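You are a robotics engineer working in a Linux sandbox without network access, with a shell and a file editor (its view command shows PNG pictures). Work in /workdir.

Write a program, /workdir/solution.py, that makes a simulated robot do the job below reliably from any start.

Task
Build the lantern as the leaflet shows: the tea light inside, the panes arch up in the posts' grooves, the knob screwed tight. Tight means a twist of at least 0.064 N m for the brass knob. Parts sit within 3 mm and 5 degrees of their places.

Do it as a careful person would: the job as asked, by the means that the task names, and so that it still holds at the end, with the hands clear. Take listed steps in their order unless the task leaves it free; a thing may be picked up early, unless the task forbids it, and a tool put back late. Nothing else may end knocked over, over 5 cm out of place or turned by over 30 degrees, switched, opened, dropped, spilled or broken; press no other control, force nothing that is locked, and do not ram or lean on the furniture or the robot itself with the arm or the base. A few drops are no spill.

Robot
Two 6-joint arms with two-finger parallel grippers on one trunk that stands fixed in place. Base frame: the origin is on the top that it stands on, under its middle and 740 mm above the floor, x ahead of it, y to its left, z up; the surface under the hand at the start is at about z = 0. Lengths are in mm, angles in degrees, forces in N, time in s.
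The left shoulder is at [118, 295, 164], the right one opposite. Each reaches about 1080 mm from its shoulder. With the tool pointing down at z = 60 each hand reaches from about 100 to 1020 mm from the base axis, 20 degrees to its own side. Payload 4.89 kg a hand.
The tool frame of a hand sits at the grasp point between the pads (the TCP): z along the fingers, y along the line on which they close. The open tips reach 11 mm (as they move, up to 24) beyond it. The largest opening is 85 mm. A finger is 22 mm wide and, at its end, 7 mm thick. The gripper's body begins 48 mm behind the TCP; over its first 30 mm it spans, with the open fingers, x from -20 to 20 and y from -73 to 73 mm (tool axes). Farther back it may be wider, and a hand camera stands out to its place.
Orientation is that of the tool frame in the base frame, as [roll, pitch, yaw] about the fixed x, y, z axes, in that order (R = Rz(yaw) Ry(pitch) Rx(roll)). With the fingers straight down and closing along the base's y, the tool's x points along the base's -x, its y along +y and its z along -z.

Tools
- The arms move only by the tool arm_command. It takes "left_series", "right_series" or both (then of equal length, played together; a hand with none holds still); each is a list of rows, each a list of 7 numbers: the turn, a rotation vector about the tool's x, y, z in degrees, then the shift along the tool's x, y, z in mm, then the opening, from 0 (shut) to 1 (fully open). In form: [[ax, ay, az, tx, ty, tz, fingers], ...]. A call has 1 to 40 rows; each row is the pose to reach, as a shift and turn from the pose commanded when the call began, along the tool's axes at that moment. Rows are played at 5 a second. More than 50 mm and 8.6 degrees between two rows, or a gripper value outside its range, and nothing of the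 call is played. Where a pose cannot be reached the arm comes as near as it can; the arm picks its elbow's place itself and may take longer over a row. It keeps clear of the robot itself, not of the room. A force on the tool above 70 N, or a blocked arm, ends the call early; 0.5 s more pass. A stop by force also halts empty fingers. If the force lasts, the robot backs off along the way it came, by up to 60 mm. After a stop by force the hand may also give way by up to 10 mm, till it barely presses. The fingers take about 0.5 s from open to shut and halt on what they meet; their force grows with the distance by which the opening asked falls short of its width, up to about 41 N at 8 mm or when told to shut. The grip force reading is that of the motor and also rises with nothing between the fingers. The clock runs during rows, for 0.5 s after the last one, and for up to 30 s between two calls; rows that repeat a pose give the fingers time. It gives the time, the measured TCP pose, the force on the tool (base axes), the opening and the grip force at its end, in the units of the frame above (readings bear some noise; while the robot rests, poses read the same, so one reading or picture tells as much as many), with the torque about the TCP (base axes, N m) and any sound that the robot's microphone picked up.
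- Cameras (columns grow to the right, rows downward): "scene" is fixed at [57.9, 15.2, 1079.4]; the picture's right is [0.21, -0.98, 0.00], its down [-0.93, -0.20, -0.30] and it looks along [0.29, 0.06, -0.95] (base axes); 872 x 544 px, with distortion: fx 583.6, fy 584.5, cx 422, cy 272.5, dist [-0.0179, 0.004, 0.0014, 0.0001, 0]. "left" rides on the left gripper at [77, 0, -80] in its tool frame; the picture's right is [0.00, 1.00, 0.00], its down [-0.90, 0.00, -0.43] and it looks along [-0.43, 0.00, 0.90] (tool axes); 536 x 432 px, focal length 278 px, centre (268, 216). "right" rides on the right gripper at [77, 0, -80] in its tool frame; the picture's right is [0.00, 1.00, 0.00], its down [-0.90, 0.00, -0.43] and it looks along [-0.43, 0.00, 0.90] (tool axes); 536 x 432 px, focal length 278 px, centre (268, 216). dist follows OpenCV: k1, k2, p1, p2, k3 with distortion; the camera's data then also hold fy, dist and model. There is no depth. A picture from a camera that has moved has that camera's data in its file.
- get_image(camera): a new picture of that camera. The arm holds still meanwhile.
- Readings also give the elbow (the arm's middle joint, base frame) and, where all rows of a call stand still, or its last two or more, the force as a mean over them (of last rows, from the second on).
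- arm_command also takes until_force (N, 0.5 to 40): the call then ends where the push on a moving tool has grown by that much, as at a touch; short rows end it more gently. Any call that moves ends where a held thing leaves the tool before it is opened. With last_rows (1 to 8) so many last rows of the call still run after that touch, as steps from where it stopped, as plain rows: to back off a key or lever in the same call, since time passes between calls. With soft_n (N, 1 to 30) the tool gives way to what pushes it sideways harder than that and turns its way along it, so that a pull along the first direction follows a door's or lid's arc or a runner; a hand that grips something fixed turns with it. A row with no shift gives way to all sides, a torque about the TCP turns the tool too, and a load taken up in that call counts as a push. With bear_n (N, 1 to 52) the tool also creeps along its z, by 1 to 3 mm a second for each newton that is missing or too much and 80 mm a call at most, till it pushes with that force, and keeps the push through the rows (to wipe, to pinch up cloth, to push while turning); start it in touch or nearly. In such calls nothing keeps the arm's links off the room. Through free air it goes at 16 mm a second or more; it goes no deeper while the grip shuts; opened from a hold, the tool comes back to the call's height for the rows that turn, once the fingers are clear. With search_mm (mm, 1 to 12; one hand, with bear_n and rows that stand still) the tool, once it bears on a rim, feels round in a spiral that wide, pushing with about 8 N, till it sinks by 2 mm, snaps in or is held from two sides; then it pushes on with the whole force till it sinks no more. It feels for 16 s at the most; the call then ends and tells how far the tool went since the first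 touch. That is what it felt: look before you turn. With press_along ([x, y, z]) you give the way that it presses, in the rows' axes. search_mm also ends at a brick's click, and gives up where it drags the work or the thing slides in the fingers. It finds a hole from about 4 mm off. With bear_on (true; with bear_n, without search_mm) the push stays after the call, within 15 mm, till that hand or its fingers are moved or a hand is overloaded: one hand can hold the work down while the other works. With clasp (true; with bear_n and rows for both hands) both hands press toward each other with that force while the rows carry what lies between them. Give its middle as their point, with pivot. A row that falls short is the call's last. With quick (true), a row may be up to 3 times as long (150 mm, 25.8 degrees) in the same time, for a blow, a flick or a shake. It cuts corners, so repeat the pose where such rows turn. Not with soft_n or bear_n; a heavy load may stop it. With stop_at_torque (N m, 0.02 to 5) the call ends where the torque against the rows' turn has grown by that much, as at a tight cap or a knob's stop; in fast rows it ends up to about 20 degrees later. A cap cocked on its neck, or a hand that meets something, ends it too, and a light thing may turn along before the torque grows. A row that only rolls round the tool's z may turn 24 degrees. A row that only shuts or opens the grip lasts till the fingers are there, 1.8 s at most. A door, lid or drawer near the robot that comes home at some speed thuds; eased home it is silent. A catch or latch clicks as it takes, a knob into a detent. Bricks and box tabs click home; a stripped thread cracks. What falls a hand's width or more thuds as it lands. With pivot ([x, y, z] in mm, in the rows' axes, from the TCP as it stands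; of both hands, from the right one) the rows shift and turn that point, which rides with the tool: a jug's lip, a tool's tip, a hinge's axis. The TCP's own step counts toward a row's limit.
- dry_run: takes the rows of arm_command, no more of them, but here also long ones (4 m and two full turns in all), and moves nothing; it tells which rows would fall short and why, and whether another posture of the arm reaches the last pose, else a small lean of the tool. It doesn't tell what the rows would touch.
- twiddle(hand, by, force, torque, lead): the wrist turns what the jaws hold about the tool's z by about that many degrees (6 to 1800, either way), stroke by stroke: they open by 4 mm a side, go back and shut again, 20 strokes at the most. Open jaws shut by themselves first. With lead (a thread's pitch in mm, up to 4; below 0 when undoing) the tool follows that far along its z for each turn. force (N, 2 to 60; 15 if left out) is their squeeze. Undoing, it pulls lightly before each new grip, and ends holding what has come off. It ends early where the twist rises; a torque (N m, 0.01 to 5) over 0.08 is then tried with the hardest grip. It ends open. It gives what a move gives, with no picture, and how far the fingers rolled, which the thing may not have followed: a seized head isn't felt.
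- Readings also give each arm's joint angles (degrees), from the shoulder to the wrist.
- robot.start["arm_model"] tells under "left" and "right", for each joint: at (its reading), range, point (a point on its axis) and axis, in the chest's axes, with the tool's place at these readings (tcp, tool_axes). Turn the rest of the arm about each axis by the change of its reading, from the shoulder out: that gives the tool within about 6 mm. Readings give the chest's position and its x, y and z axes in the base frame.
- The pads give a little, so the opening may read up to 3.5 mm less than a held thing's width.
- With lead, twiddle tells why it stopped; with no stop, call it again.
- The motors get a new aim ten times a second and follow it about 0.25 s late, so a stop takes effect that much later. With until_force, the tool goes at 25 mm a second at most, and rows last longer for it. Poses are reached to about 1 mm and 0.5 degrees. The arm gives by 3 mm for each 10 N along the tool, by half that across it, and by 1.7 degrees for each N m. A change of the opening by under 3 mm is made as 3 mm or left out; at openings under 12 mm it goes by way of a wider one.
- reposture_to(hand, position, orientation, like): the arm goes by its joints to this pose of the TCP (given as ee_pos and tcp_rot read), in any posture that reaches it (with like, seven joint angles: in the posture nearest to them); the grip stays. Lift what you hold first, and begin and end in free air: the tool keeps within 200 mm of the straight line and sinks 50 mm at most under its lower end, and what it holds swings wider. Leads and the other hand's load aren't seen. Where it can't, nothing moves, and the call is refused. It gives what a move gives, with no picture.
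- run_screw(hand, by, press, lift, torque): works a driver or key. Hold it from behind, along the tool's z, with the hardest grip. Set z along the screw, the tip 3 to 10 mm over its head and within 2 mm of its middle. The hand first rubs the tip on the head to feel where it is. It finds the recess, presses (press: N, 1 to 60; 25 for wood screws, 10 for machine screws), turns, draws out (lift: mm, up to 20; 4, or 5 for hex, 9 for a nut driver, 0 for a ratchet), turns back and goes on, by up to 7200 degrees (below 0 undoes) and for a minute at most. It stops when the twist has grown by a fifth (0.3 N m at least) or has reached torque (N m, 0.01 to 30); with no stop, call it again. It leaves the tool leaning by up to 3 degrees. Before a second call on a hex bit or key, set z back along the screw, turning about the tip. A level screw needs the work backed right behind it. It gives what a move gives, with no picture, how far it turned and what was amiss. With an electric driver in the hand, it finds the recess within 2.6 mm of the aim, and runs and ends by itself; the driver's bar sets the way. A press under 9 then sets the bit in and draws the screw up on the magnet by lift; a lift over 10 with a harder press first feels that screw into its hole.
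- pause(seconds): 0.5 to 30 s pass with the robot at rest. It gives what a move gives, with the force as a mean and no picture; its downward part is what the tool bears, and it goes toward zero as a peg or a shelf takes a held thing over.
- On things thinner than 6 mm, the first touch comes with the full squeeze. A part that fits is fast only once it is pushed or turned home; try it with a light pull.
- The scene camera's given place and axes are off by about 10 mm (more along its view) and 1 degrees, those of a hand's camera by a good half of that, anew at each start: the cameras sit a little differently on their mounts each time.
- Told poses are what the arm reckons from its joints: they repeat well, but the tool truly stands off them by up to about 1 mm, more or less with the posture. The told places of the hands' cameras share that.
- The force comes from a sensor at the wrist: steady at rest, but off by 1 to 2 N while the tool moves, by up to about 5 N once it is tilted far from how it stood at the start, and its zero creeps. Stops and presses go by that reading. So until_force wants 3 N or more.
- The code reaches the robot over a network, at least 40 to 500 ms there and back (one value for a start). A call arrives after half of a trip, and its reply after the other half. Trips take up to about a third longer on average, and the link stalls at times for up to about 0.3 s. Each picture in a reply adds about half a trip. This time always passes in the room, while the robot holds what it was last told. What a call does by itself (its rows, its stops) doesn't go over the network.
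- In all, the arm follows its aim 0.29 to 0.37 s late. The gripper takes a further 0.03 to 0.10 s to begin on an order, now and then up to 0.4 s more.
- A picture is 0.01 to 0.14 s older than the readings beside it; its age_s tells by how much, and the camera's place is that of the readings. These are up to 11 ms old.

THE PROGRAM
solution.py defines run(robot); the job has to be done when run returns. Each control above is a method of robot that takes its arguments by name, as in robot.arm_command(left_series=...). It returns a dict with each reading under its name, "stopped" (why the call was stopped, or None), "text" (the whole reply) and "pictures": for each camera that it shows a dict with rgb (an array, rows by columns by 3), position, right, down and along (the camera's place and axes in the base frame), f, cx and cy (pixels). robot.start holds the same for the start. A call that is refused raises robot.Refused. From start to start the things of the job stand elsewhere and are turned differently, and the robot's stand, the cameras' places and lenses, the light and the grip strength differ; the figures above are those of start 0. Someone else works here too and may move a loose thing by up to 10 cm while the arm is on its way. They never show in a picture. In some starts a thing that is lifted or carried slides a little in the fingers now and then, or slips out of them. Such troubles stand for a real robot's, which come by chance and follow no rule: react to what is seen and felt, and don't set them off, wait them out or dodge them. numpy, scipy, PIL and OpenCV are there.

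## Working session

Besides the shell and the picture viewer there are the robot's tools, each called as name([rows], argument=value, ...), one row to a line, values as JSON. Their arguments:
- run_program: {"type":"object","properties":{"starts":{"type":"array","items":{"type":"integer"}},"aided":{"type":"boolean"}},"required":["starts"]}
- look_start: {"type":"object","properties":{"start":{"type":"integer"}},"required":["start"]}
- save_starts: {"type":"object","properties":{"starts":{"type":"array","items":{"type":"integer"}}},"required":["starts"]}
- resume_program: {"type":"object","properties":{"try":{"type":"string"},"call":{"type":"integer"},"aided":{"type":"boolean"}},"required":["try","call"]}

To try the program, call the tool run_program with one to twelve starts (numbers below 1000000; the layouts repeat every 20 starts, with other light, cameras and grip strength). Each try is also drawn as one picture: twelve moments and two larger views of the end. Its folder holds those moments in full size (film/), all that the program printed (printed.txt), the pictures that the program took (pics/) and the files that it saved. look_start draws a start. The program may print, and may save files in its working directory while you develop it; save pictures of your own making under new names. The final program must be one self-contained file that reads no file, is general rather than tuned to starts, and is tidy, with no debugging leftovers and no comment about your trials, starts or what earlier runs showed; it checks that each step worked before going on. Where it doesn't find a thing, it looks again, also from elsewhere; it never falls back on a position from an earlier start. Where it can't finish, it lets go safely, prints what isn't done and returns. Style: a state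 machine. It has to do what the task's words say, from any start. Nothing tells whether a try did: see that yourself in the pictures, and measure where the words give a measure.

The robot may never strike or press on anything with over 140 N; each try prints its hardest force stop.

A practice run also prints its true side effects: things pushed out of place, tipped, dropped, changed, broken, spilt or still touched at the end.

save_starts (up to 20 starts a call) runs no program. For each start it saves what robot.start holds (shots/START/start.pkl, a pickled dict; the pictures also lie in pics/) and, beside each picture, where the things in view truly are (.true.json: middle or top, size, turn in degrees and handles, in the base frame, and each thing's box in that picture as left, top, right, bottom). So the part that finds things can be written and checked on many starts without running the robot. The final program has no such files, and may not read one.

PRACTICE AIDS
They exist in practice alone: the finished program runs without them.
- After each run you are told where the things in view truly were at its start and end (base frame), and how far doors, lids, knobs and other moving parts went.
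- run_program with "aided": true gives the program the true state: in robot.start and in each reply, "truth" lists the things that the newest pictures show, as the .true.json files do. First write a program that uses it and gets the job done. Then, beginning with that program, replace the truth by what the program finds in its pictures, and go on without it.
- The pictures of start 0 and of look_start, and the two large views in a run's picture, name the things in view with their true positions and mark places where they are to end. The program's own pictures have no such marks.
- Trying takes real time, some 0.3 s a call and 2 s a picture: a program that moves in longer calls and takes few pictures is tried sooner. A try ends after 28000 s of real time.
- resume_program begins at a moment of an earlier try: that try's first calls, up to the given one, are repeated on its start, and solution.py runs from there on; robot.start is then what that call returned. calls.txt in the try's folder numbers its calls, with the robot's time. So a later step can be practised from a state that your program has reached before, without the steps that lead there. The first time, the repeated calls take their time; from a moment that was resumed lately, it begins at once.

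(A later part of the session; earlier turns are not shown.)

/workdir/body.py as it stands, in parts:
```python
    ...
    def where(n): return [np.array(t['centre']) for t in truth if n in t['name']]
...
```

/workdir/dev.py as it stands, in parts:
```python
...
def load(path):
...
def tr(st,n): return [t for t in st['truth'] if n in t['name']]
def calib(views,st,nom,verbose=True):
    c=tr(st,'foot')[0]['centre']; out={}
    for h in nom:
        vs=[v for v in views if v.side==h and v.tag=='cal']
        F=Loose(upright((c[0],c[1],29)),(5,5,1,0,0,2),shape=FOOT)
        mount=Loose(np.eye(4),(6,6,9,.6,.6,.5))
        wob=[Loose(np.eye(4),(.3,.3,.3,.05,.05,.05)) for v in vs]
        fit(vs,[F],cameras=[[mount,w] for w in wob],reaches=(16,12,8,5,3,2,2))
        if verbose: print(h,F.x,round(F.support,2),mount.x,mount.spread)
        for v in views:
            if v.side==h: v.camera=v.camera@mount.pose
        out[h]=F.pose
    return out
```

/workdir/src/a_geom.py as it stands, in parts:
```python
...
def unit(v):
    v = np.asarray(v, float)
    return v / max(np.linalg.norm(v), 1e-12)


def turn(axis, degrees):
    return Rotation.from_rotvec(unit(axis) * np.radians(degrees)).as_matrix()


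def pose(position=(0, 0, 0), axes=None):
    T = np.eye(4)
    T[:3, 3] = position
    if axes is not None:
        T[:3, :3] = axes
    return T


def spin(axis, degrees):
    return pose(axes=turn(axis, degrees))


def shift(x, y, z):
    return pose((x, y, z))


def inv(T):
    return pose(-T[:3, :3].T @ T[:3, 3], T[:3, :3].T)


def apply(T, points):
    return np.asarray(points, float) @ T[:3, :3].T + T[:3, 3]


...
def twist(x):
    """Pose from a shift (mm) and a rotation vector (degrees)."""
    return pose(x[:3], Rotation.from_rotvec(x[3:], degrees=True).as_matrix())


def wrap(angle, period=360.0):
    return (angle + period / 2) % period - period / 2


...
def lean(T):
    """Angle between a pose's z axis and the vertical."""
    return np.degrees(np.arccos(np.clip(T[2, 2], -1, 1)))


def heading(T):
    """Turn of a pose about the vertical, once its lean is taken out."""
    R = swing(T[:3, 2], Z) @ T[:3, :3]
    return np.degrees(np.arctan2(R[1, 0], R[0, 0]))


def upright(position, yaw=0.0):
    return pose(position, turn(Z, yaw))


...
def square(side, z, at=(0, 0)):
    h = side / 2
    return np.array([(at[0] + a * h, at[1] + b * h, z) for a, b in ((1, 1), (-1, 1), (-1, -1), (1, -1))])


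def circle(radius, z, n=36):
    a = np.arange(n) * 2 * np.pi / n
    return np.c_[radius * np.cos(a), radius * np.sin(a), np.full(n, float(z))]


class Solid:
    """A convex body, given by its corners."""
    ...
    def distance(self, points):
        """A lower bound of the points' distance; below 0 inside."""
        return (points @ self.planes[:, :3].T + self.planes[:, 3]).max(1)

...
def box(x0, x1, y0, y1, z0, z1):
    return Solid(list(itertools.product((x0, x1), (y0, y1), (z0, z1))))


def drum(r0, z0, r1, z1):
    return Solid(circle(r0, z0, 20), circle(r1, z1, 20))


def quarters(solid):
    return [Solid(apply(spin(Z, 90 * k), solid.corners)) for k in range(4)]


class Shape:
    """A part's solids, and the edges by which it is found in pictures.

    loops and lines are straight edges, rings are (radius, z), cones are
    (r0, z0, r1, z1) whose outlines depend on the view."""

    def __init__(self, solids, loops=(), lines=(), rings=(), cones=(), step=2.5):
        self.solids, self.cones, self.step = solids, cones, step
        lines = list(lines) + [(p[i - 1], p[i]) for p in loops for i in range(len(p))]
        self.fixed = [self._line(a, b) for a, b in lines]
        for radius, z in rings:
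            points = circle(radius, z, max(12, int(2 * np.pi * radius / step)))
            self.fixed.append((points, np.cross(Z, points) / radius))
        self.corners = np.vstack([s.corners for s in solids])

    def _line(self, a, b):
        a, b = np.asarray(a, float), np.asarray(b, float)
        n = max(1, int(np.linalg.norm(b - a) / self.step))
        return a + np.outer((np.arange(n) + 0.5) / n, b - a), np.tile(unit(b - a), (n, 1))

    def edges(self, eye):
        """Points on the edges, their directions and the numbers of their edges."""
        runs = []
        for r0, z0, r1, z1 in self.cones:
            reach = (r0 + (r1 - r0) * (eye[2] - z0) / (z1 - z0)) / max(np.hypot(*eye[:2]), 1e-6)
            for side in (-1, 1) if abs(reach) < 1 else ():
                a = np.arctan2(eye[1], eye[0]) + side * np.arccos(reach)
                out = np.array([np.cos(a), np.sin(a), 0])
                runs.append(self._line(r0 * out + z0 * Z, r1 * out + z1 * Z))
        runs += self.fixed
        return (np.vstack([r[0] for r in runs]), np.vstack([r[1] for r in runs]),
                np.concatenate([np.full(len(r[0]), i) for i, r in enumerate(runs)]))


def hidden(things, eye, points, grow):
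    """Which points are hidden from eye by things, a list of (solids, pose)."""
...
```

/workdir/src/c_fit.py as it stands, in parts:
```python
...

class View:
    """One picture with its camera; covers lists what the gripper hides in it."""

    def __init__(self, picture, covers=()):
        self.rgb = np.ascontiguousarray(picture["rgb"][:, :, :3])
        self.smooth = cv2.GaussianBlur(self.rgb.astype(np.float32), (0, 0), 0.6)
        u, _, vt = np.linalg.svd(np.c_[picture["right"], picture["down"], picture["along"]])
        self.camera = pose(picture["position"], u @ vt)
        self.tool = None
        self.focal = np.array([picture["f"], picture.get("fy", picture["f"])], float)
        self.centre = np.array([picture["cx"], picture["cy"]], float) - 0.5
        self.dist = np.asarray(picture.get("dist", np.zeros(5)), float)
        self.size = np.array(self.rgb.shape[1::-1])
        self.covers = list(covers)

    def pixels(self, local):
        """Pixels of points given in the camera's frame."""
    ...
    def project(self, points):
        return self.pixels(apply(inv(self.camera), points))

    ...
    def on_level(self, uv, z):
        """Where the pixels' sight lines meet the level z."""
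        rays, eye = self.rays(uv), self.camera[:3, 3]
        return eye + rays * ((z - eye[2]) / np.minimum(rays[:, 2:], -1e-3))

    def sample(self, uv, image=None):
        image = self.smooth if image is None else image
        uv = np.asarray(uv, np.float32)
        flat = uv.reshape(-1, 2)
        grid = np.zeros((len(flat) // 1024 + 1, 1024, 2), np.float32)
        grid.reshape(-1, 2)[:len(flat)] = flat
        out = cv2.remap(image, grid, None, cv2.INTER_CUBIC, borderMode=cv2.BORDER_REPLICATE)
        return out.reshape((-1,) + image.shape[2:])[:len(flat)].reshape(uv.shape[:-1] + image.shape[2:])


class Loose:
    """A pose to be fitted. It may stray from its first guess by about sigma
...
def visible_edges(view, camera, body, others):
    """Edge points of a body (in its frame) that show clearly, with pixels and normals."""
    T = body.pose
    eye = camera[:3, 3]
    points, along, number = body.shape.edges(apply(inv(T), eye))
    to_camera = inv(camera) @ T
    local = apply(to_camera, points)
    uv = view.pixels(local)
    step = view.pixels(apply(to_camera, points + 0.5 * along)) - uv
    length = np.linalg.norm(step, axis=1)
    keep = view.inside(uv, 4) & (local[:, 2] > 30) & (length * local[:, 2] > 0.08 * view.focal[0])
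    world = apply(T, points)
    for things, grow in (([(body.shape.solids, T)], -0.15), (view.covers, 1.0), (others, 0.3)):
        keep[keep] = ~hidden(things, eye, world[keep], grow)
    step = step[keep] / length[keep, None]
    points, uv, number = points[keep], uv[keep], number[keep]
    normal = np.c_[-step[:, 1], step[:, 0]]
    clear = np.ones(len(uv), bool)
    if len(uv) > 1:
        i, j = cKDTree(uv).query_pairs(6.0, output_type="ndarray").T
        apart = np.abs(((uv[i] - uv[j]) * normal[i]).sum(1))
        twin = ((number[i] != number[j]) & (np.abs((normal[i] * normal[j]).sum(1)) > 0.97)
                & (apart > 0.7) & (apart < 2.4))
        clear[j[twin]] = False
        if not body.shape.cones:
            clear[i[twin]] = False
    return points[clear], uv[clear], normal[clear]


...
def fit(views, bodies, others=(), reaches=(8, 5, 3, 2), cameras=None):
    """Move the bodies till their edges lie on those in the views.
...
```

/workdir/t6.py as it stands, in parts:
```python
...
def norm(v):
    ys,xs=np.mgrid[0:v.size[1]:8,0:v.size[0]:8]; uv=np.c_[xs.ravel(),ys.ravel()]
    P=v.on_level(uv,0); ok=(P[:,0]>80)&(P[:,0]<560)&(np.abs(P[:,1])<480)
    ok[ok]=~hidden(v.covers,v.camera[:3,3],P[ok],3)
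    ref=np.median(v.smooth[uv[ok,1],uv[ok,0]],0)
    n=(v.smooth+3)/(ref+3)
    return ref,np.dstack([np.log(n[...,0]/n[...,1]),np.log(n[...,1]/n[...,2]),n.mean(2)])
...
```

View /workdir/v/a.png

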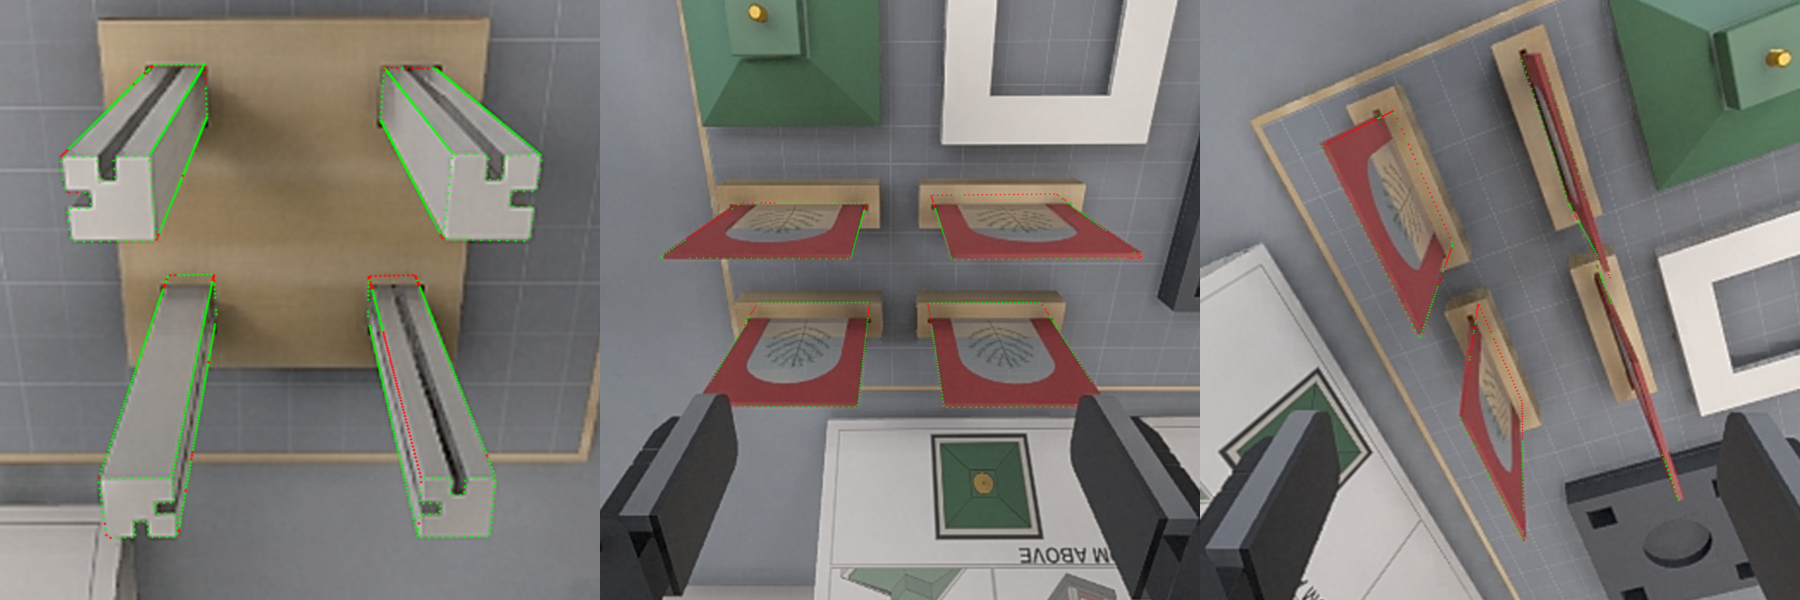

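```bash
cd /workdir && cat > src/b_parts.py <<'EOF'
# ------------------------------------------------------------------ the kit
# Each part's frame lies in the middle of its underside, z up; the foot's lies
# in the middle of its top, with x away from the robot and y toward the posts.

BOARD_TOP, FOOT_TOP = 9.0, 29.0
CORNERS = [(40, 40), (-40, 40), (-40, -40), (40, -40)]
GROOVE = [(8, 1.5), (3.5, 1.5), (3.5, -1.5), (8, -1.5)]
POST_OUTLINE = [(8, -8)] + GROOVE[::-1] + [(8, 8)] + [(y, x) for x, y in GROOVE] + [(-8, 8), (-8, -8)]
POST_STANDS = [(60, 180), (60, 250), (-10, 180), (-10, 250)]
PANE_STANDS = [(-5, -165), (65, -165), (-5, -275), (65, -275)]


def ring_wall(outer, inner, z0, z1):
    a, b = circle(outer, 0, 12), circle(inner / np.cos(np.pi / 12), 0, 12)
    return [Solid(*[np.array([a[i - 1], a[i], b[i - 1], b[i]]) + z * Z for z in (z0, z1)]) for i in range(12)]


def uprights(low, high):
    return list(zip(low, high))


FOOT = Shape([box(-58, 58, -58, 58, -20, 0)],
             loops=[square(116, 0), square(116, -20)] + [square(16.4, 0, c) for c in CORNERS], rings=[(22.4, 0)])
BOARD = box(-150, 130, -330, 330, -29, -20)
RACKS = [box(-30, 80, 160, 270, -20, -8)] + [box(x - 12, x + 12, y - 44, y + 44, -20, -2) for x, y in PANE_STANDS]
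LEAFLET = Solid([(x, y, z) for y in (-210, 210) for x, z in ((0, 0), (193, 265), (193, 0))])
LEAFLET_AHEAD = 155.0


class Part:
    """A kind of part: how it looks, where it is held and how it goes in.

    turns     in how many turns about its axis it is alike (0: round)
    grip      width between the fingers, height of the grip, reach of the tips below that, offset across
    entry     how far above its seat it first meets what takes it
    hull      solids that stand for it in outlines and in collision checks
    marks     further (colour, point) pairs that tell one end from the other"""

    def __init__(self, name, shape, colour, turns, grip, entry, hull=None, marks=(), topples=False):
        self.name, self.shape, self.colour, self.turns = name, shape, colour, turns
        self.width, self.grip_z, self.grip_depth, self.grip_y = grip
        self.entry, self.marks, self.topples = entry, marks, topples
        self.hull = hull or shape.solids
        self.points = np.vstack([surface_points(s, 10.0) for s in self.hull])
        self.middle = np.array([0, 0, self.hull[0].middle[2]])
        self.radius = np.hypot(*self.points[:, :2].T).max()


HOLDER = Part("candle holder",
              Shape([drum(22, 0, 22, 3)] + ring_wall(22, 20, 0, 20), step=2.0,
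                    rings=[(21.8, 20), (21.8, 0), (19.9, 20), (19.9, 3)], cones=[(21.8, 0, 21.8, 20)]),
              "brass", 0, grip=(44, 16, 8, 0), entry=5, hull=[drum(22, 0, 22, 20)])
LIGHT = Part("tea light",
             Shape([drum(19, 0, 19, 36), drum(5, 36, 3, 54)], step=2.0,
                   rings=[(18.8, 36), (18.8, 0)], cones=[(18.8, 0, 18.8, 36)]),
             "pale", 0, grip=(38, 29, 8, 0), entry=17, hull=[drum(19, 0, 19, 36)],
             marks=[("wood", (0, 0, 43)), ("wood", (0, 0, 46))], topples=True)
POST = Part("post",
            Shape([box(-8, 8, -8, 8, 0, 120)], step=1.5, lines=uprights(square(16, 0), square(16, 120)),
                  loops=[[(x, y, 120) for x, y in POST_OUTLINE], square(16, 0)]),
            "pale", 4, grip=(16, 108, 14, 0), entry=14, topples=True)
PANE = Part("pane", Shape([box(-36, 36, -0.8, 0.8, 0, 104)], outlined=True, step=1.5),
            "red", 2, grip=(1.6, 96, 12, 0), entry=106)
FRAME = Part("frame",
             Shape(quarters(box(30, 53, -53, 53, 10, 14)) + quarters(box(49, 53, -53, 53, 0, 14)),
                   loops=[square(106, 14), square(106, 0), square(60, 14)],
                   lines=uprights(square(106, 0), square(106, 14))),
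             "pale", 4, grip=(23, 11, 7.5, 41.5), entry=10, hull=quarters(box(30, 53, -53, 53, 0, 14)))
ROOF_BODY = [Solid(square(94, 8), square(94, 10), square(30, 33.5)), Solid(square(30, 33.5), square(30, 48))]
ROOF = Part("roof",
            Shape(ROOF_BODY + [Solid(square(59, 0), square(59, 8)), drum(3, 48, 3, 58)],
                  loops=[square(94, 10), square(30, 33.5), square(30, 48)],
                  lines=uprights(square(94, 10), square(30, 33.5)) + uprights(square(30, 33.5), square(30, 48))),
            "green", 4, grip=(30, 44, 8, 0), entry=8, hull=ROOF_BODY + [Solid(square(59, 0), square(59, 8))])
KNOB = Part("knob",
            Shape([Solid(circle(12, 0, 20), circle(12, 16, 20), [26 * Z])], step=1.2,
                  rings=[(11.6, 16), (11.6, 0)], cones=[(11.6, 0, 11.6, 16), (11.6, 16, 0, 26)]),
            "brass", 0, grip=(23.5, 12, 8, 0), entry=10, topples=True)

EOF
python3 - <<'EOF'
s=open('/workdir/src/a_geom.py').read()
s=s.replace('''class Shape:
    """A part's solids, and the edges by which it is found in pictures.

    loops and lines are straight edges, rings are (radius, z), cones are
    (r0, z0, r1, z1) whose outlines depend on the view."""

    def __init__(self, solids, loops=(), lines=(), rings=(), cones=(), step=2.5):
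        self.solids, self.cones, self.step = solids, cones, step
''','''def surface_points(solid, spacing):
    """Points spread over a solid's surface, its corners among them."""
    points = []
    for triangle in solid.corners[ConvexHull(solid.corners).simplices]:
        n = int(np.ceil(np.linalg.norm(triangle - np.roll(triangle, 1, 0), axis=1).max() / spacing))
        points += [np.array([i, j, n - i - j]) @ triangle / n for i in range(n + 1) for j in range(n + 1 - i)]
    points = np.array(points)
    _, first = np.unique(np.round((points - solid.middle) / (0.8 * spacing)), axis=0, return_index=True)
    return np.vstack([solid.corners, points[first]])


class Shape:
    """A part's solids, and the edges by which it is found in pictures.

    loops and lines are straight edges, rings are (radius, z), cones are
    (r0, z0, r1, z1) whose outlines depend on the view. An outlined shape is
    one box, of which only the outline counts."""

    def __init__(self, solids, loops=(), lines=(), rings=(), cones=(), outlined=False, step=2.5):
        self.solids, self.cones, self.outlined, self.step = solids, cones, outlined, step
''')
s=s.replace('''        runs += self.fixed
''','''        if self.outlined:
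            ends = np.array([self.corners.min(0), self.corners.max(0)])
            facing = np.array([eye < ends[0], eye > ends[1]])
            for axis, i, j in itertools.product(range(3), range(2), range(2)):
                u, v = (axis + 1) % 3, (axis + 2) % 3
                if facing[i, u] != facing[j, v]:
                    line = ends.copy()
                    line[:, u], line[:, v] = ends[i, u], ends[j, v]
                    runs.append(self._line(*line))
        runs += self.fixed
''')
open('/workdir/src/a_geom.py','w').write(s)
s=open('/workdir/src/c_fit.py').read()
s=s.replace("    if len(uv) > 1:\n","    if len(uv) > 1 and not body.shape.outlined:\n")
s=s.replace('''        self.covers = list(covers)
''','''        self.covers = list(covers)
        self.cache = {}
''')
s+='''
def edge_strength(view, uv, normal):
    """How clearly the picture has edges across these normals at these pixels, 0 to 1."""
    if "tensor" not in view.cache:
        soft = cv2.GaussianBlur(view.smooth, (0, 0), 0.8)
        level = 6 + 0.1 * soft.mean(2, keepdims=True)
        gx, gy = (cv2.Sobel(soft, cv2.CV_32F, *order, scale=0.25) / level for order in ((1, 0), (0, 1)))
        view.cache["tensor"] = np.dstack([(gx * gx).mean(2), 2 * (gx * gy).mean(2), (gy * gy).mean(2)])
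    tensor = view.lookup(view.cache["tensor"], uv, 0.0)
    power = tensor[..., 0] * normal[:, 0] ** 2 + tensor[..., 1] * normal.prod(1) + tensor[..., 2] * normal[:, 1] ** 2
    return np.tanh(np.sqrt(power.clip(0)) * 1.5)


def grid(*spans):
    """All twists with each of the six values within +-span in the given step."""
    return np.array(list(itertools.product(*[np.arange(-s, s + 1e-6, d) if s else [0] for s, d in spans])))


def moved_points(frame, twists, points):
    """World points after each of many twists about the axes of frame."""
    turned = np.einsum("kij,nj->kni", Rotation.from_rotvec(twists[:, 3:], degrees=True).as_matrix(),
                       apply(inv(frame), points))
    return apply(frame, turned + twists[:, None, :3])


def scan(views, body, twists, others=()):
    """Set a body to that twist of many which puts its edges on the strongest ones in the views."""
    merit = np.zeros(len(twists))
    for view in views:
        points, _, normal = visible_edges(view, view.camera, body, others)
        every = slice(None, None, len(points) // 150 + 1)
        world = apply(body.guess, points[every])
        for k in range(0, len(twists) if len(world) else 0, 2000):
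            uv = view.project(moved_points(body.frame, twists[k:k + 2000], world))
            merit[k:k + 2000] += edge_strength(view, uv, normal[every]).sum(1)
    body.x = twists[np.argmax(merit - 1e-3 * np.abs(twists).sum(1))].astype(float)

'''
s=s.replace('''    def sample(self, uv, image=None):
        image = self.smooth if image is None else image
''','''    def lookup(self, image, uv, outside):
        """The nearest values of a map of this picture."""
        at = np.rint(uv).astype(int).clip(0, self.size - 1)
        values = image[at[..., 1], at[..., 0]]
        values[~self.inside(uv)] = outside
        return values

    def outline(self, things, grow=0):
        """The pixels that things, a list of (solids, pose), take up."""
        mask = np.zeros(self.rgb.shape[:2], np.uint8)
        for solids, T in things:
            for solid in solids:
                local = apply(inv(self.camera) @ T, solid.corners)
                if local[:, 2].max() > 15:
                    local[:, 2] = local[:, 2].clip(15)
                    uv = np.rint(self.pixels(local).clip(-4000, 4000) * 8).astype(np.int32)
                    cv2.fillConvexPoly(mask, cv2.convexHull(uv), 1, shift=3)
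        return widen(mask, grow)

    def sample(self, uv):
        """Colours between the pixels."""
        image = self.smooth
''')
s=s.replace('''class View:
''','''def widen(mask, pixels):
    """A mask grown, or for pixels below 0 shrunk."""
    brush = cv2.getStructuringElement(cv2.MORPH_ELLIPSE, (2 * abs(pixels) + 1,) * 2)
    return (cv2.dilate if pixels > 0 else cv2.erode)(mask.astype(np.uint8), brush) > 0


class View:
''')
open('/workdir/src/c_fit.py','w').write(s)
EOF
cat > src/e_find.py <<'EOF'
# ------------------------------------------------------------------ finding things by their colours


def ramp(values, zero, one):
    return ((values - zero) / (one - zero)).clip(0, 1)


def colours(view):
    """Maps, 0 to 1, of the kit's colours; the grey of the work top is the measure."""
    if "colours" in view.cache:
        return view.cache["colours"]
    rows, columns = np.mgrid[4:view.size[1]:8, 4:view.size[0]:8].reshape(2, -1)
    ground = view.on_level(np.c_[columns, rows], 0)
    free = ~view.outline(view.covers, 4)[rows, columns]
    near = free & (ground[:, 0] > 80) & (ground[:, 0] < 540) & (np.abs(ground[:, 1]) < 500)
    samples = view.smooth[rows, columns][near if near.sum() > 200 else free]
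    plain = np.ptp(samples, axis=1) < 0.25 * samples.mean(1)
    samples = samples[plain] if plain.sum() > 100 else samples
    level = samples.mean(1)
    middling = (level >= np.percentile(level, 25)) & (level <= np.percentile(level, 75))
    rgb = (view.smooth + 5) / (np.median(samples[middling], 0) + 5)
    warm, yellow, bright = np.log(rgb[..., 0] / rgb[..., 1]), np.log(rgb[..., 1] / rgb[..., 2]), rgb.mean(2)
    glare = ramp(view.smooth[..., 0], 235, 250) * ramp(yellow, 0.17, 0.27)
    grey = ramp(np.abs(warm - 0.03), 0.2, 0.13) * ramp(yellow, 0.32, 0.22)
    view.cache["colours"] = maps = {
        "brass": np.maximum(ramp(yellow, 0.5, 0.7) * ramp(warm, -0.05, 0.05) * ramp(warm, 0.7, 0.55), glare),
        "wood": ramp(yellow, 0.13, 0.25) * ramp(warm, 0.05, 0.13) * ramp(warm, 0.6, 0.45),
        "green": ramp(warm, -0.12, -0.22) * ramp(yellow, 0.08, 0.18),
        "red": ramp(warm, 0.35, 0.6) * ramp(yellow, 0.45, 0.3),
        "dark": ramp(bright, 0.85, 0.7) * grey,
        "pale": grey * (1 - glare) * np.maximum(ramp(bright, 1.35, 1.6) * ramp(yellow, -0.03, 0.01),
                                                ramp(yellow, 0.055, 0.1) * ramp(bright, 0.6, 0.8))}
    return maps


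def find_foot(views):
    """The foot's rough pose, from the board's rim, its racks and the dark foot, and how well they match."""
    cell, half = 4.0, 95
    xs, ys = np.arange(-200, 900, cell), np.arange(-800, 800, cell)
    spots = np.stack([*np.meshgrid(xs, ys, indexing="ij"), np.full((len(xs), len(ys)), 15.0)], -1)
    plans, seen = np.zeros((2,) + spots.shape[:2], np.float32), np.zeros(spots.shape[:2], np.float32)
    for view in views:
        uv = view.project(spots)
        clear = view.lookup(~view.outline(view.covers, 6), uv, False)
        seen += clear
        for plan, colour in zip(plans, ("wood", "dark")):
            plan += clear * view.lookup(cv2.blur(colours(view)[colour], (3, 3)), uv, 0)
    plans /= np.maximum(seen, 1)
    local = np.stack([*np.mgrid[-half:half + 1, -half:half + 1] * cell, np.full((2 * half + 1,) * 2, -19.0)], -1)
    depth = [s.distance(local.reshape(-1, 3) * (1, 1, 0) + s.middle * Z).reshape(local.shape[:2])
             for s in [BOARD, FOOT.solids[0]] + RACKS]
    wood = ((depth[0] <= 0) & (depth[0] > -4.2)) + 0.5 * (np.min(depth[2:], 0) < 0)
    patterns = [cv2.GaussianBlur(p.astype(np.float32), (0, 0), 1.2) for p in (wood, depth[1] < 0)]
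    best = (-1.0, None)
    for yaw in np.arange(-180, 180, 2.0):
        turning = cv2.getRotationMatrix2D((half, half), yaw, 1)
        wood_match, dark_match = (cv2.matchTemplate(plan, cv2.warpAffine(p, turning, p.shape), method)
                                  for plan, p, method in zip(plans, patterns, (cv2.TM_CCORR_NORMED, cv2.TM_CCORR)))
        match = wood_match * (0.5 + 0.5 * dark_match / patterns[1].sum())
        i, j = np.unravel_index(match.argmax(), match.shape)
        if match[i, j] > best[0]:
            best = (match[i, j], upright((xs[i + half], ys[j + half], FOOT_TOP), yaw))
    return best[1], best[0]


def find_leaflet(views, foot):
    """The pose of the leaflet's stand, in the middle of its front edge."""
    slope = unit((193, 0, 265))
    inside = [s * slope + y * Y for s in (8, 30, 60) for y in np.linspace(-203, 203, 12)]
    outside = [s * slope + y * Y for s in range(10, 100, 10) for y in (-222, 222)]
    outside += [(-10, y, 0) for y in np.linspace(-200, 200, 12)]
    guess = foot @ shift(LEAFLET_AHEAD, 0, -FOOT_TOP)
    twists = grid((25, 5), (300, 6), (0, 0), (0, 0), (0, 0), (4, 2))
    merit = np.zeros(len(twists))
    for view in views:
        pale = np.where(view.outline(view.covers, 6), 0, colours(view)["pale"] - 0.5)
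        for points, sign in ((inside, 1), (outside, -1)):
            merit += sign * view.lookup(pale, view.project(moved_points(guess, twists, apply(guess, points))), 0).sum(1)
    return guess @ twist(twists[merit.argmax()])


def sightings(view, part, known, foot):
    """Places on the work top where a patch of the part's colour and of about its size shows."""
    mask = (colours(view)[part.colour] > 0.5) & ~view.outline(view.covers + known, 2)
    thin = 1 if part is PANE else 2
    labels, count = ndimage.label(widen(widen(widen(mask, 1), -thin - 1), thin))
    found = []
    for k, region in enumerate(ndimage.find_objects(labels)):
        patch = ndimage.binary_fill_holes(labels[region] == k + 1)
        uv = np.array(ndimage.center_of_mass(patch))[::-1] + (region[1].start, region[0].start)
        place = view.on_level(uv, BOARD_TOP + min(part.middle[2], part.radius))[0]
        x, y, _ = apply(inv(foot), place)
        if place[0] < 60 or x > 230 or abs(y) > 560:
            continue
        expected = view.outline([([Solid(part.points)], pose(place - part.middle))]).sum()
        ratio = patch.sum() / max(expected, 1)
        if 0.25 < ratio < 4:
            found.append((abs(np.log(ratio)), place))
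    return [place for _, place in sorted(found, key=lambda f: f[0])]


def ground_under(points, foot):
    """Height of the table, the board or the foot under each point."""
    local = apply(inv(foot), points) * (1, 1, 0)
    levels = [np.where(s.distance(local + s.middle * Z) < 0, top, 0)
              for s, top in ((BOARD, BOARD_TOP), (FOOT.solids[0], FOOT_TOP))]
    return np.max(levels, 0)


def resting(part, axes, place, foot):
    """The pose of a part that is turned so, has its middle over place and touches what is under it."""
    T = pose(place - axes @ part.middle, axes)
    points = apply(T, part.points)
    T[2, 3] += (ground_under(points, foot) - points[:, 2]).max()
    return T


def attitudes(part):
    """Ways in which a part may lie: upright, leaning over an edge, or toppled."""
    yaws = np.arange(0, 360 / part.turns, 6.0) if part.turns else [0.0]
    slant = min(22.0, 700 / part.radius)
    leans = [np.eye(3)] + [turn(turn(Z, a) @ X, slant) for a in range(0, 360, 60 if part.turns else 45)]
    ways = [[L @ turn(Z, yaw) for yaw in yaws] for L in leans]
    if part.topples:
        ways += [[turn(Z, yaw + a) @ turn(Y, 90) for yaw in np.arange(0, 90, 7.5)] for a in range(0, 360, 90)]
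    return ways


def likeness(views, part, T, known):
    """How well a part's outline at T matches a patch of its colour, 0 to 1; the worst view counts."""
    scores = []
    for view in views:
        maps = colours(view)
        free = ~view.outline(view.covers + known, 2)
        own = view.outline([(part.hull, T)])
        inside, round_it = widen(own, -1) & free, widen(own, 5) & ~widen(own, 2) & free
        if inside.sum() > max(12, 0.25 * widen(own, -1).sum()) and round_it.any():
            score = min(1.0, maps[part.colour][inside].mean() / 0.85) - maps[part.colour][round_it].mean()
            for colour, point in part.marks:
                uv = view.project(apply(T, [point]))
                if view.lookup(free, uv, False)[0] and not hidden([(part.hull, T)], view.camera[:3, 3], apply(T, [point]), 0):
                    score -= 0.15 * (1 - view.lookup(maps[colour], uv, 0)[0])
            scores.append(score)
    return min(scores, default=0.0)


def loose_on_table(part, T):
    frame = pose(apply(T, part.middle), T[:3, :3])
    return Loose(T, (4, 4, 4, 8, 8, 5 if part.turns else 0), frame, part.shape)


def recognise(views, part, place, known, foot, reach=15):
    """The part's pose near place and how sure that is, 0 to 1."""
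    shifts = grid((reach, 3), (reach, 3), (0, 0))
    probes = part.points[::len(part.points) // 80 + 1]
    maps = [np.where(view.outline(view.covers + known, 1), 0.5, cv2.blur(colours(view)[part.colour], (3, 3)))
            for view in views]
    trials = []
    for ways in attitudes(part):
        poses = [resting(part, axes, place, foot) for axes in ways]
        points = np.array([apply(T, probes) for T in poses])[:, None] + shifts[None, :, None]
        merit = sum(view.lookup(m, view.project(points), 0.5).mean(-1) for view, m in zip(views, maps))
        i, j = np.unravel_index((merit - 1e-4 * np.abs(shifts).sum(1)).argmax(), merit.shape)
        trials.append((merit[i, j], pose(shifts[j]) @ poses[i]))
    best = (None, 0.0)
    for merit, T in trials:
        if merit < max(t[0] for t in trials) - 0.12 * len(views):
            continue
        body = loose_on_table(part, T)
        fit(views, [body], known, reaches=(6, 4, 3, 2))
        body = loose_on_table(part, body.pose)
        fit(views, [body], known, reaches=(3, 2))
        points = apply(body.pose, part.points)
        afloat = abs((points[:, 2] - ground_under(points, foot)).min())
        sure = 0.6 * likeness(views, part, body.pose, known) + 0.4 * body.support - 0.01 * min(afloat, 15)
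        if sure > best[1]:
            best = (body.pose, sure)
    return best

EOF
sed -i 's/shape=FOOT)/shape=FOOT)/' dev.py
cat > t8.py <<'EOF'
from dev import *
ims=[]
for s in (0,2,5,8):
    views,st,nom=load(f'runs/006_start{s}/shots.pkl')
    sv=[v for v in views if v.tag=='survey']
    t=time.time(); F,m=find_foot(sv); t1=time.time()-t
    print(s,'foot',F[:3,3]-tr(st,'foot')[0]['centre'],heading(F),m,round(t1,1))
    foot=calib(views,st,nom,False)['left']
    Lf=find_leaflet(sv[:2],foot); print('  leaf',apply(Lf,(96,0,0))-tr(st,'leaflet')[0]['centre'],heading(Lf)-90-tr(st,'leaflet')[0]['yaw'])
    known=[(FOOT.solids+RACKS,foot),([LEAFLET],Lf)]+[(POST.hull,foot@shift(x,y,-20)) for x,y in POST_STANDS]+[(PANE.hull,foot@shift(x,y,-20)@spin(Z,90)) for x,y in PANE_STANDS]
    for n,part in (('frame',FRAME),('roof',ROOF),('holder',HOLDER),('light',LIGHT),('knob',KNOB)):
        T_=tr(st,n)[0]; c=np.array(T_['centre']); hh=part.shape.corners[:,2].max()/2
        sg=[sightings(v,part,known,foot) for v in sv]
        print('  ',n,'tilt',T_['tilt'],[[int(np.linalg.norm((p-c)[:2])) for p in x] for x in sg],end=' ')
        for v,x in zip(sv[:2],sg):
            for p in x:
                T,sure=recognise([v],part,p,known,foot)
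                if T is not None: print(f'[{np.linalg.norm(apply(T,hh*Z)-c):.0f} {sure:.2f}]',end='')
        vs=[v for v in views if v.tag==n]
        if vs:
            p=min(sightings(vs[0],part,known,foot),key=lambda p:np.linalg.norm(p-c))
            t=time.time();T,sure=recognise(vs,part,p,known,foot)
            print('\n       ->',apply(T,hh*Z)-c,'lean %.1f yaw %.1f sure %.2f t %.1f'%(lean(T),wrap(heading(T)-T_['yaw'],90) if part.turns else 0,sure,time.time()-t),end='')
        print()
for s in range(20):
    d=pickle.load(open(f'shots/{s}/start.pkl','rb')); v=View(d['pictures']['scene'])
    T=json.load(open(f'shots/{s}/pics/000_scene.true.json'))['things']
    F,m=find_foot([v]); print(s,(F[:2,3]-[t for t in T if 'foot' in t['name']][0]['centre'][:2]),heading(F).round(),round(m,2),end=' | ')
EOF
time python3 t8.py
```

```text
0 foot [-5. -3. 10.] 0.0 0.74654704 1.3
  leaf [   7.55   -4.51 -132.93] -2.1765923235846714
   frame tilt 0 [[11], [15], [32]] [4 0.88][4 0.85]
       -> [ 0.29 -0.04  0.16] lean 0.6 yaw -0.0 sure 0.74 t 0.7
   roof tilt 0 [[4], [6], [18]] [4 0.93][5 0.90]
       -> [-1.33  0.43  0.  ] lean 0.2 yaw -0.7 sure 0.92 t 0.6
   holder tilt 15 [[2], [], [18]] [5 0.93]
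       -> [-0.32  1.06  1.33] lean 22.4 yaw 0.0 sure 0.81 t 0.6
   light tilt 0 [[2, 154, 354, 193], [250, 14], [17, 276, 123, 91]] [3 0.97][162 0.29][371 0.31][169 0.06][283 0.26][7 0.89]
       -> [-1.4  -0.2  -0.24] lean 0.9 yaw 0.0 sure 0.95 t 0.6
   knob tilt 0 [[2, 123], [], [22, 141]] [6 0.68][137 0.65]
2 foot [-9.  7. 10.] 0.0 0.751922 1.2
  leaf [   7.85   11.45 -132.94] 1.206642593053715
   frame tilt 0 [[1], [31], [27, 512, 303]] [3 0.89][3 0.90]
       -> [-0.23 -0.11  0.06] lean 0.1 yaw -0.2 sure 0.75 t 0.6
   roof tilt 0 [[], [1], [23]] [3 0.97]
       -> [-0.2   0.05 -0.11] lean 0.3 yaw -0.3 sure 0.95 t 0.6
   holder tilt 0 [[], [], [21]] 
       -> [-0.32 -1.21  1.13] lean 10.0 yaw 0.0 sure 0.77 t 0.5
   light tilt 22 [[6, 373], [223], [251, 17, 78, 247, 368, 432, 377]] [11 0.85][348 0.07][214 0.07]
       -> [ 0.04  0.54 -1.28] lean 21.6 yaw 0.0 sure 0.93 t 0.5
   knob tilt 0 [[1], [3], [132, 21]] [3 0.79][6 0.94]
       -> [-1.68  2.35  4.92] lean 21.7 yaw 0.0 sure 0.89 t 0.4
5 foot [-9.  3. 10.] 0.0 0.7577386 1.1
  leaf [  23.96    0.28 -132.54] -2.998040175287443
   frame tilt 7 [[8], [4], [24, 331]] [2 0.90][2 0.94]
       -> [ 0.41 -0.07  0.12] lean 6.7 yaw 0.3 sure 0.84 t 0.7
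   roof tilt 0 [[33], [1], [19]] [13 0.85][1 0.93]
       -> [-0.51 -0.22 -0.09] lean 0.6 yaw 0.1 sure 0.92 t 0.6
   holder tilt 0 [[2], [], []] [10 0.96]
       -> [ 0.03 -3.31  3.28] lean 19.0 yaw 0.0 sure 0.79 t 0.5
   light tilt 91 [[8, 152, 52, 510], [572, 363, 557, 623], [587, 8, 121, 399, 562, 655, 442]] [13 0.68][162 0.07][23 0.37][536 0.22][556 0.09][376 0.21][527 0.31][646 0.07]
   knob tilt 0 [[451, 8], [4], [17, 440]] [451 0.76][6 0.81][5 0.85]
       -> [1.05 0.71 2.66] lean 20.8 yaw 0.0 sure 0.90 t 0.4
8 foot [ 3. -3. 10.] 0.0 0.82559544 1.1
  leaf [  14.32  -18.28 -132.94] 2.1246168120599407
   frame tilt 0 [[3, 362], [22], [56]] [2 0.96][355 0.25][3 0.95]
       -> [-0.87 -0.21  0.56] lean 0.2 yaw -0.6 sure 0.82 t 0.7
   roof tilt 15 [[44], [8], [6]] [31 0.62][27 0.76]
       -> [-10.9    0.31   7.9 ] lean 7.7 yaw -0.9 sure 0.62 t 0.6
   holder tilt 0 [[], [], [4]] 
       -> [-0.95  0.59  0.05] lean 3.3 yaw 0.0 sure 0.93 t 0.6
   light tilt 0 [[54], [502, 290, 468, 426], [355, 509]] [81 0.24][526 0.11][324 0.33][492 0.24][404 0.36]
       -> [-0.71 -0.35 -0.49] lean 0.8 yaw 0.0 sure 0.85 t 0.6
   knob tilt 0 [[0], [2], [7, 225]] [5 0.83][5 0.86]
       -> [ 0.42 -1.06  0.63] lean 19.6 yaw 0.0 sure 0.89 t 0.4
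0 [ -5. -19.] 0.0 0.79 | 1 [-1. -3.] 0.0 0.75 | 2 [-17. -17.] 0.0 0.72 | 3 [ -5. -21.] 0.0 0.75 | 4 [-25.   5.] 0.0 0.77 | 5 [-17.   7.] 0.0 0.75 | 6 [-6. -9.] 0.0 0.77 | 7 [-15.  -5.] 0.0 0.78 | 8 [ 7. -3.] 0.0 0.74 | 9 [ 1. -9.] 0.0 0.73 | 10 [-23.  19.] 2.0 0.75 | 11 [ 7. -3.] 0.0 0.75 | 12 [-31.  13.] 0.0 0.75 | 13 [-5. -3.] 0.0 0.72 | 14 [ 3. 11.] 0.0 0.74 | 15 [-5. 13.] 0.0 0.78 | 16 [  7. -15.] 0.0 0.76 | 17 [ -5. -15.] 0.0 0.74 | 18 [-5.  9.] 0.0 0.75 | 19 [ 7. 17.] 0.0 0.77 | 
real	0m57.025s
user	0m59.197s
sys	0m0.421s
```

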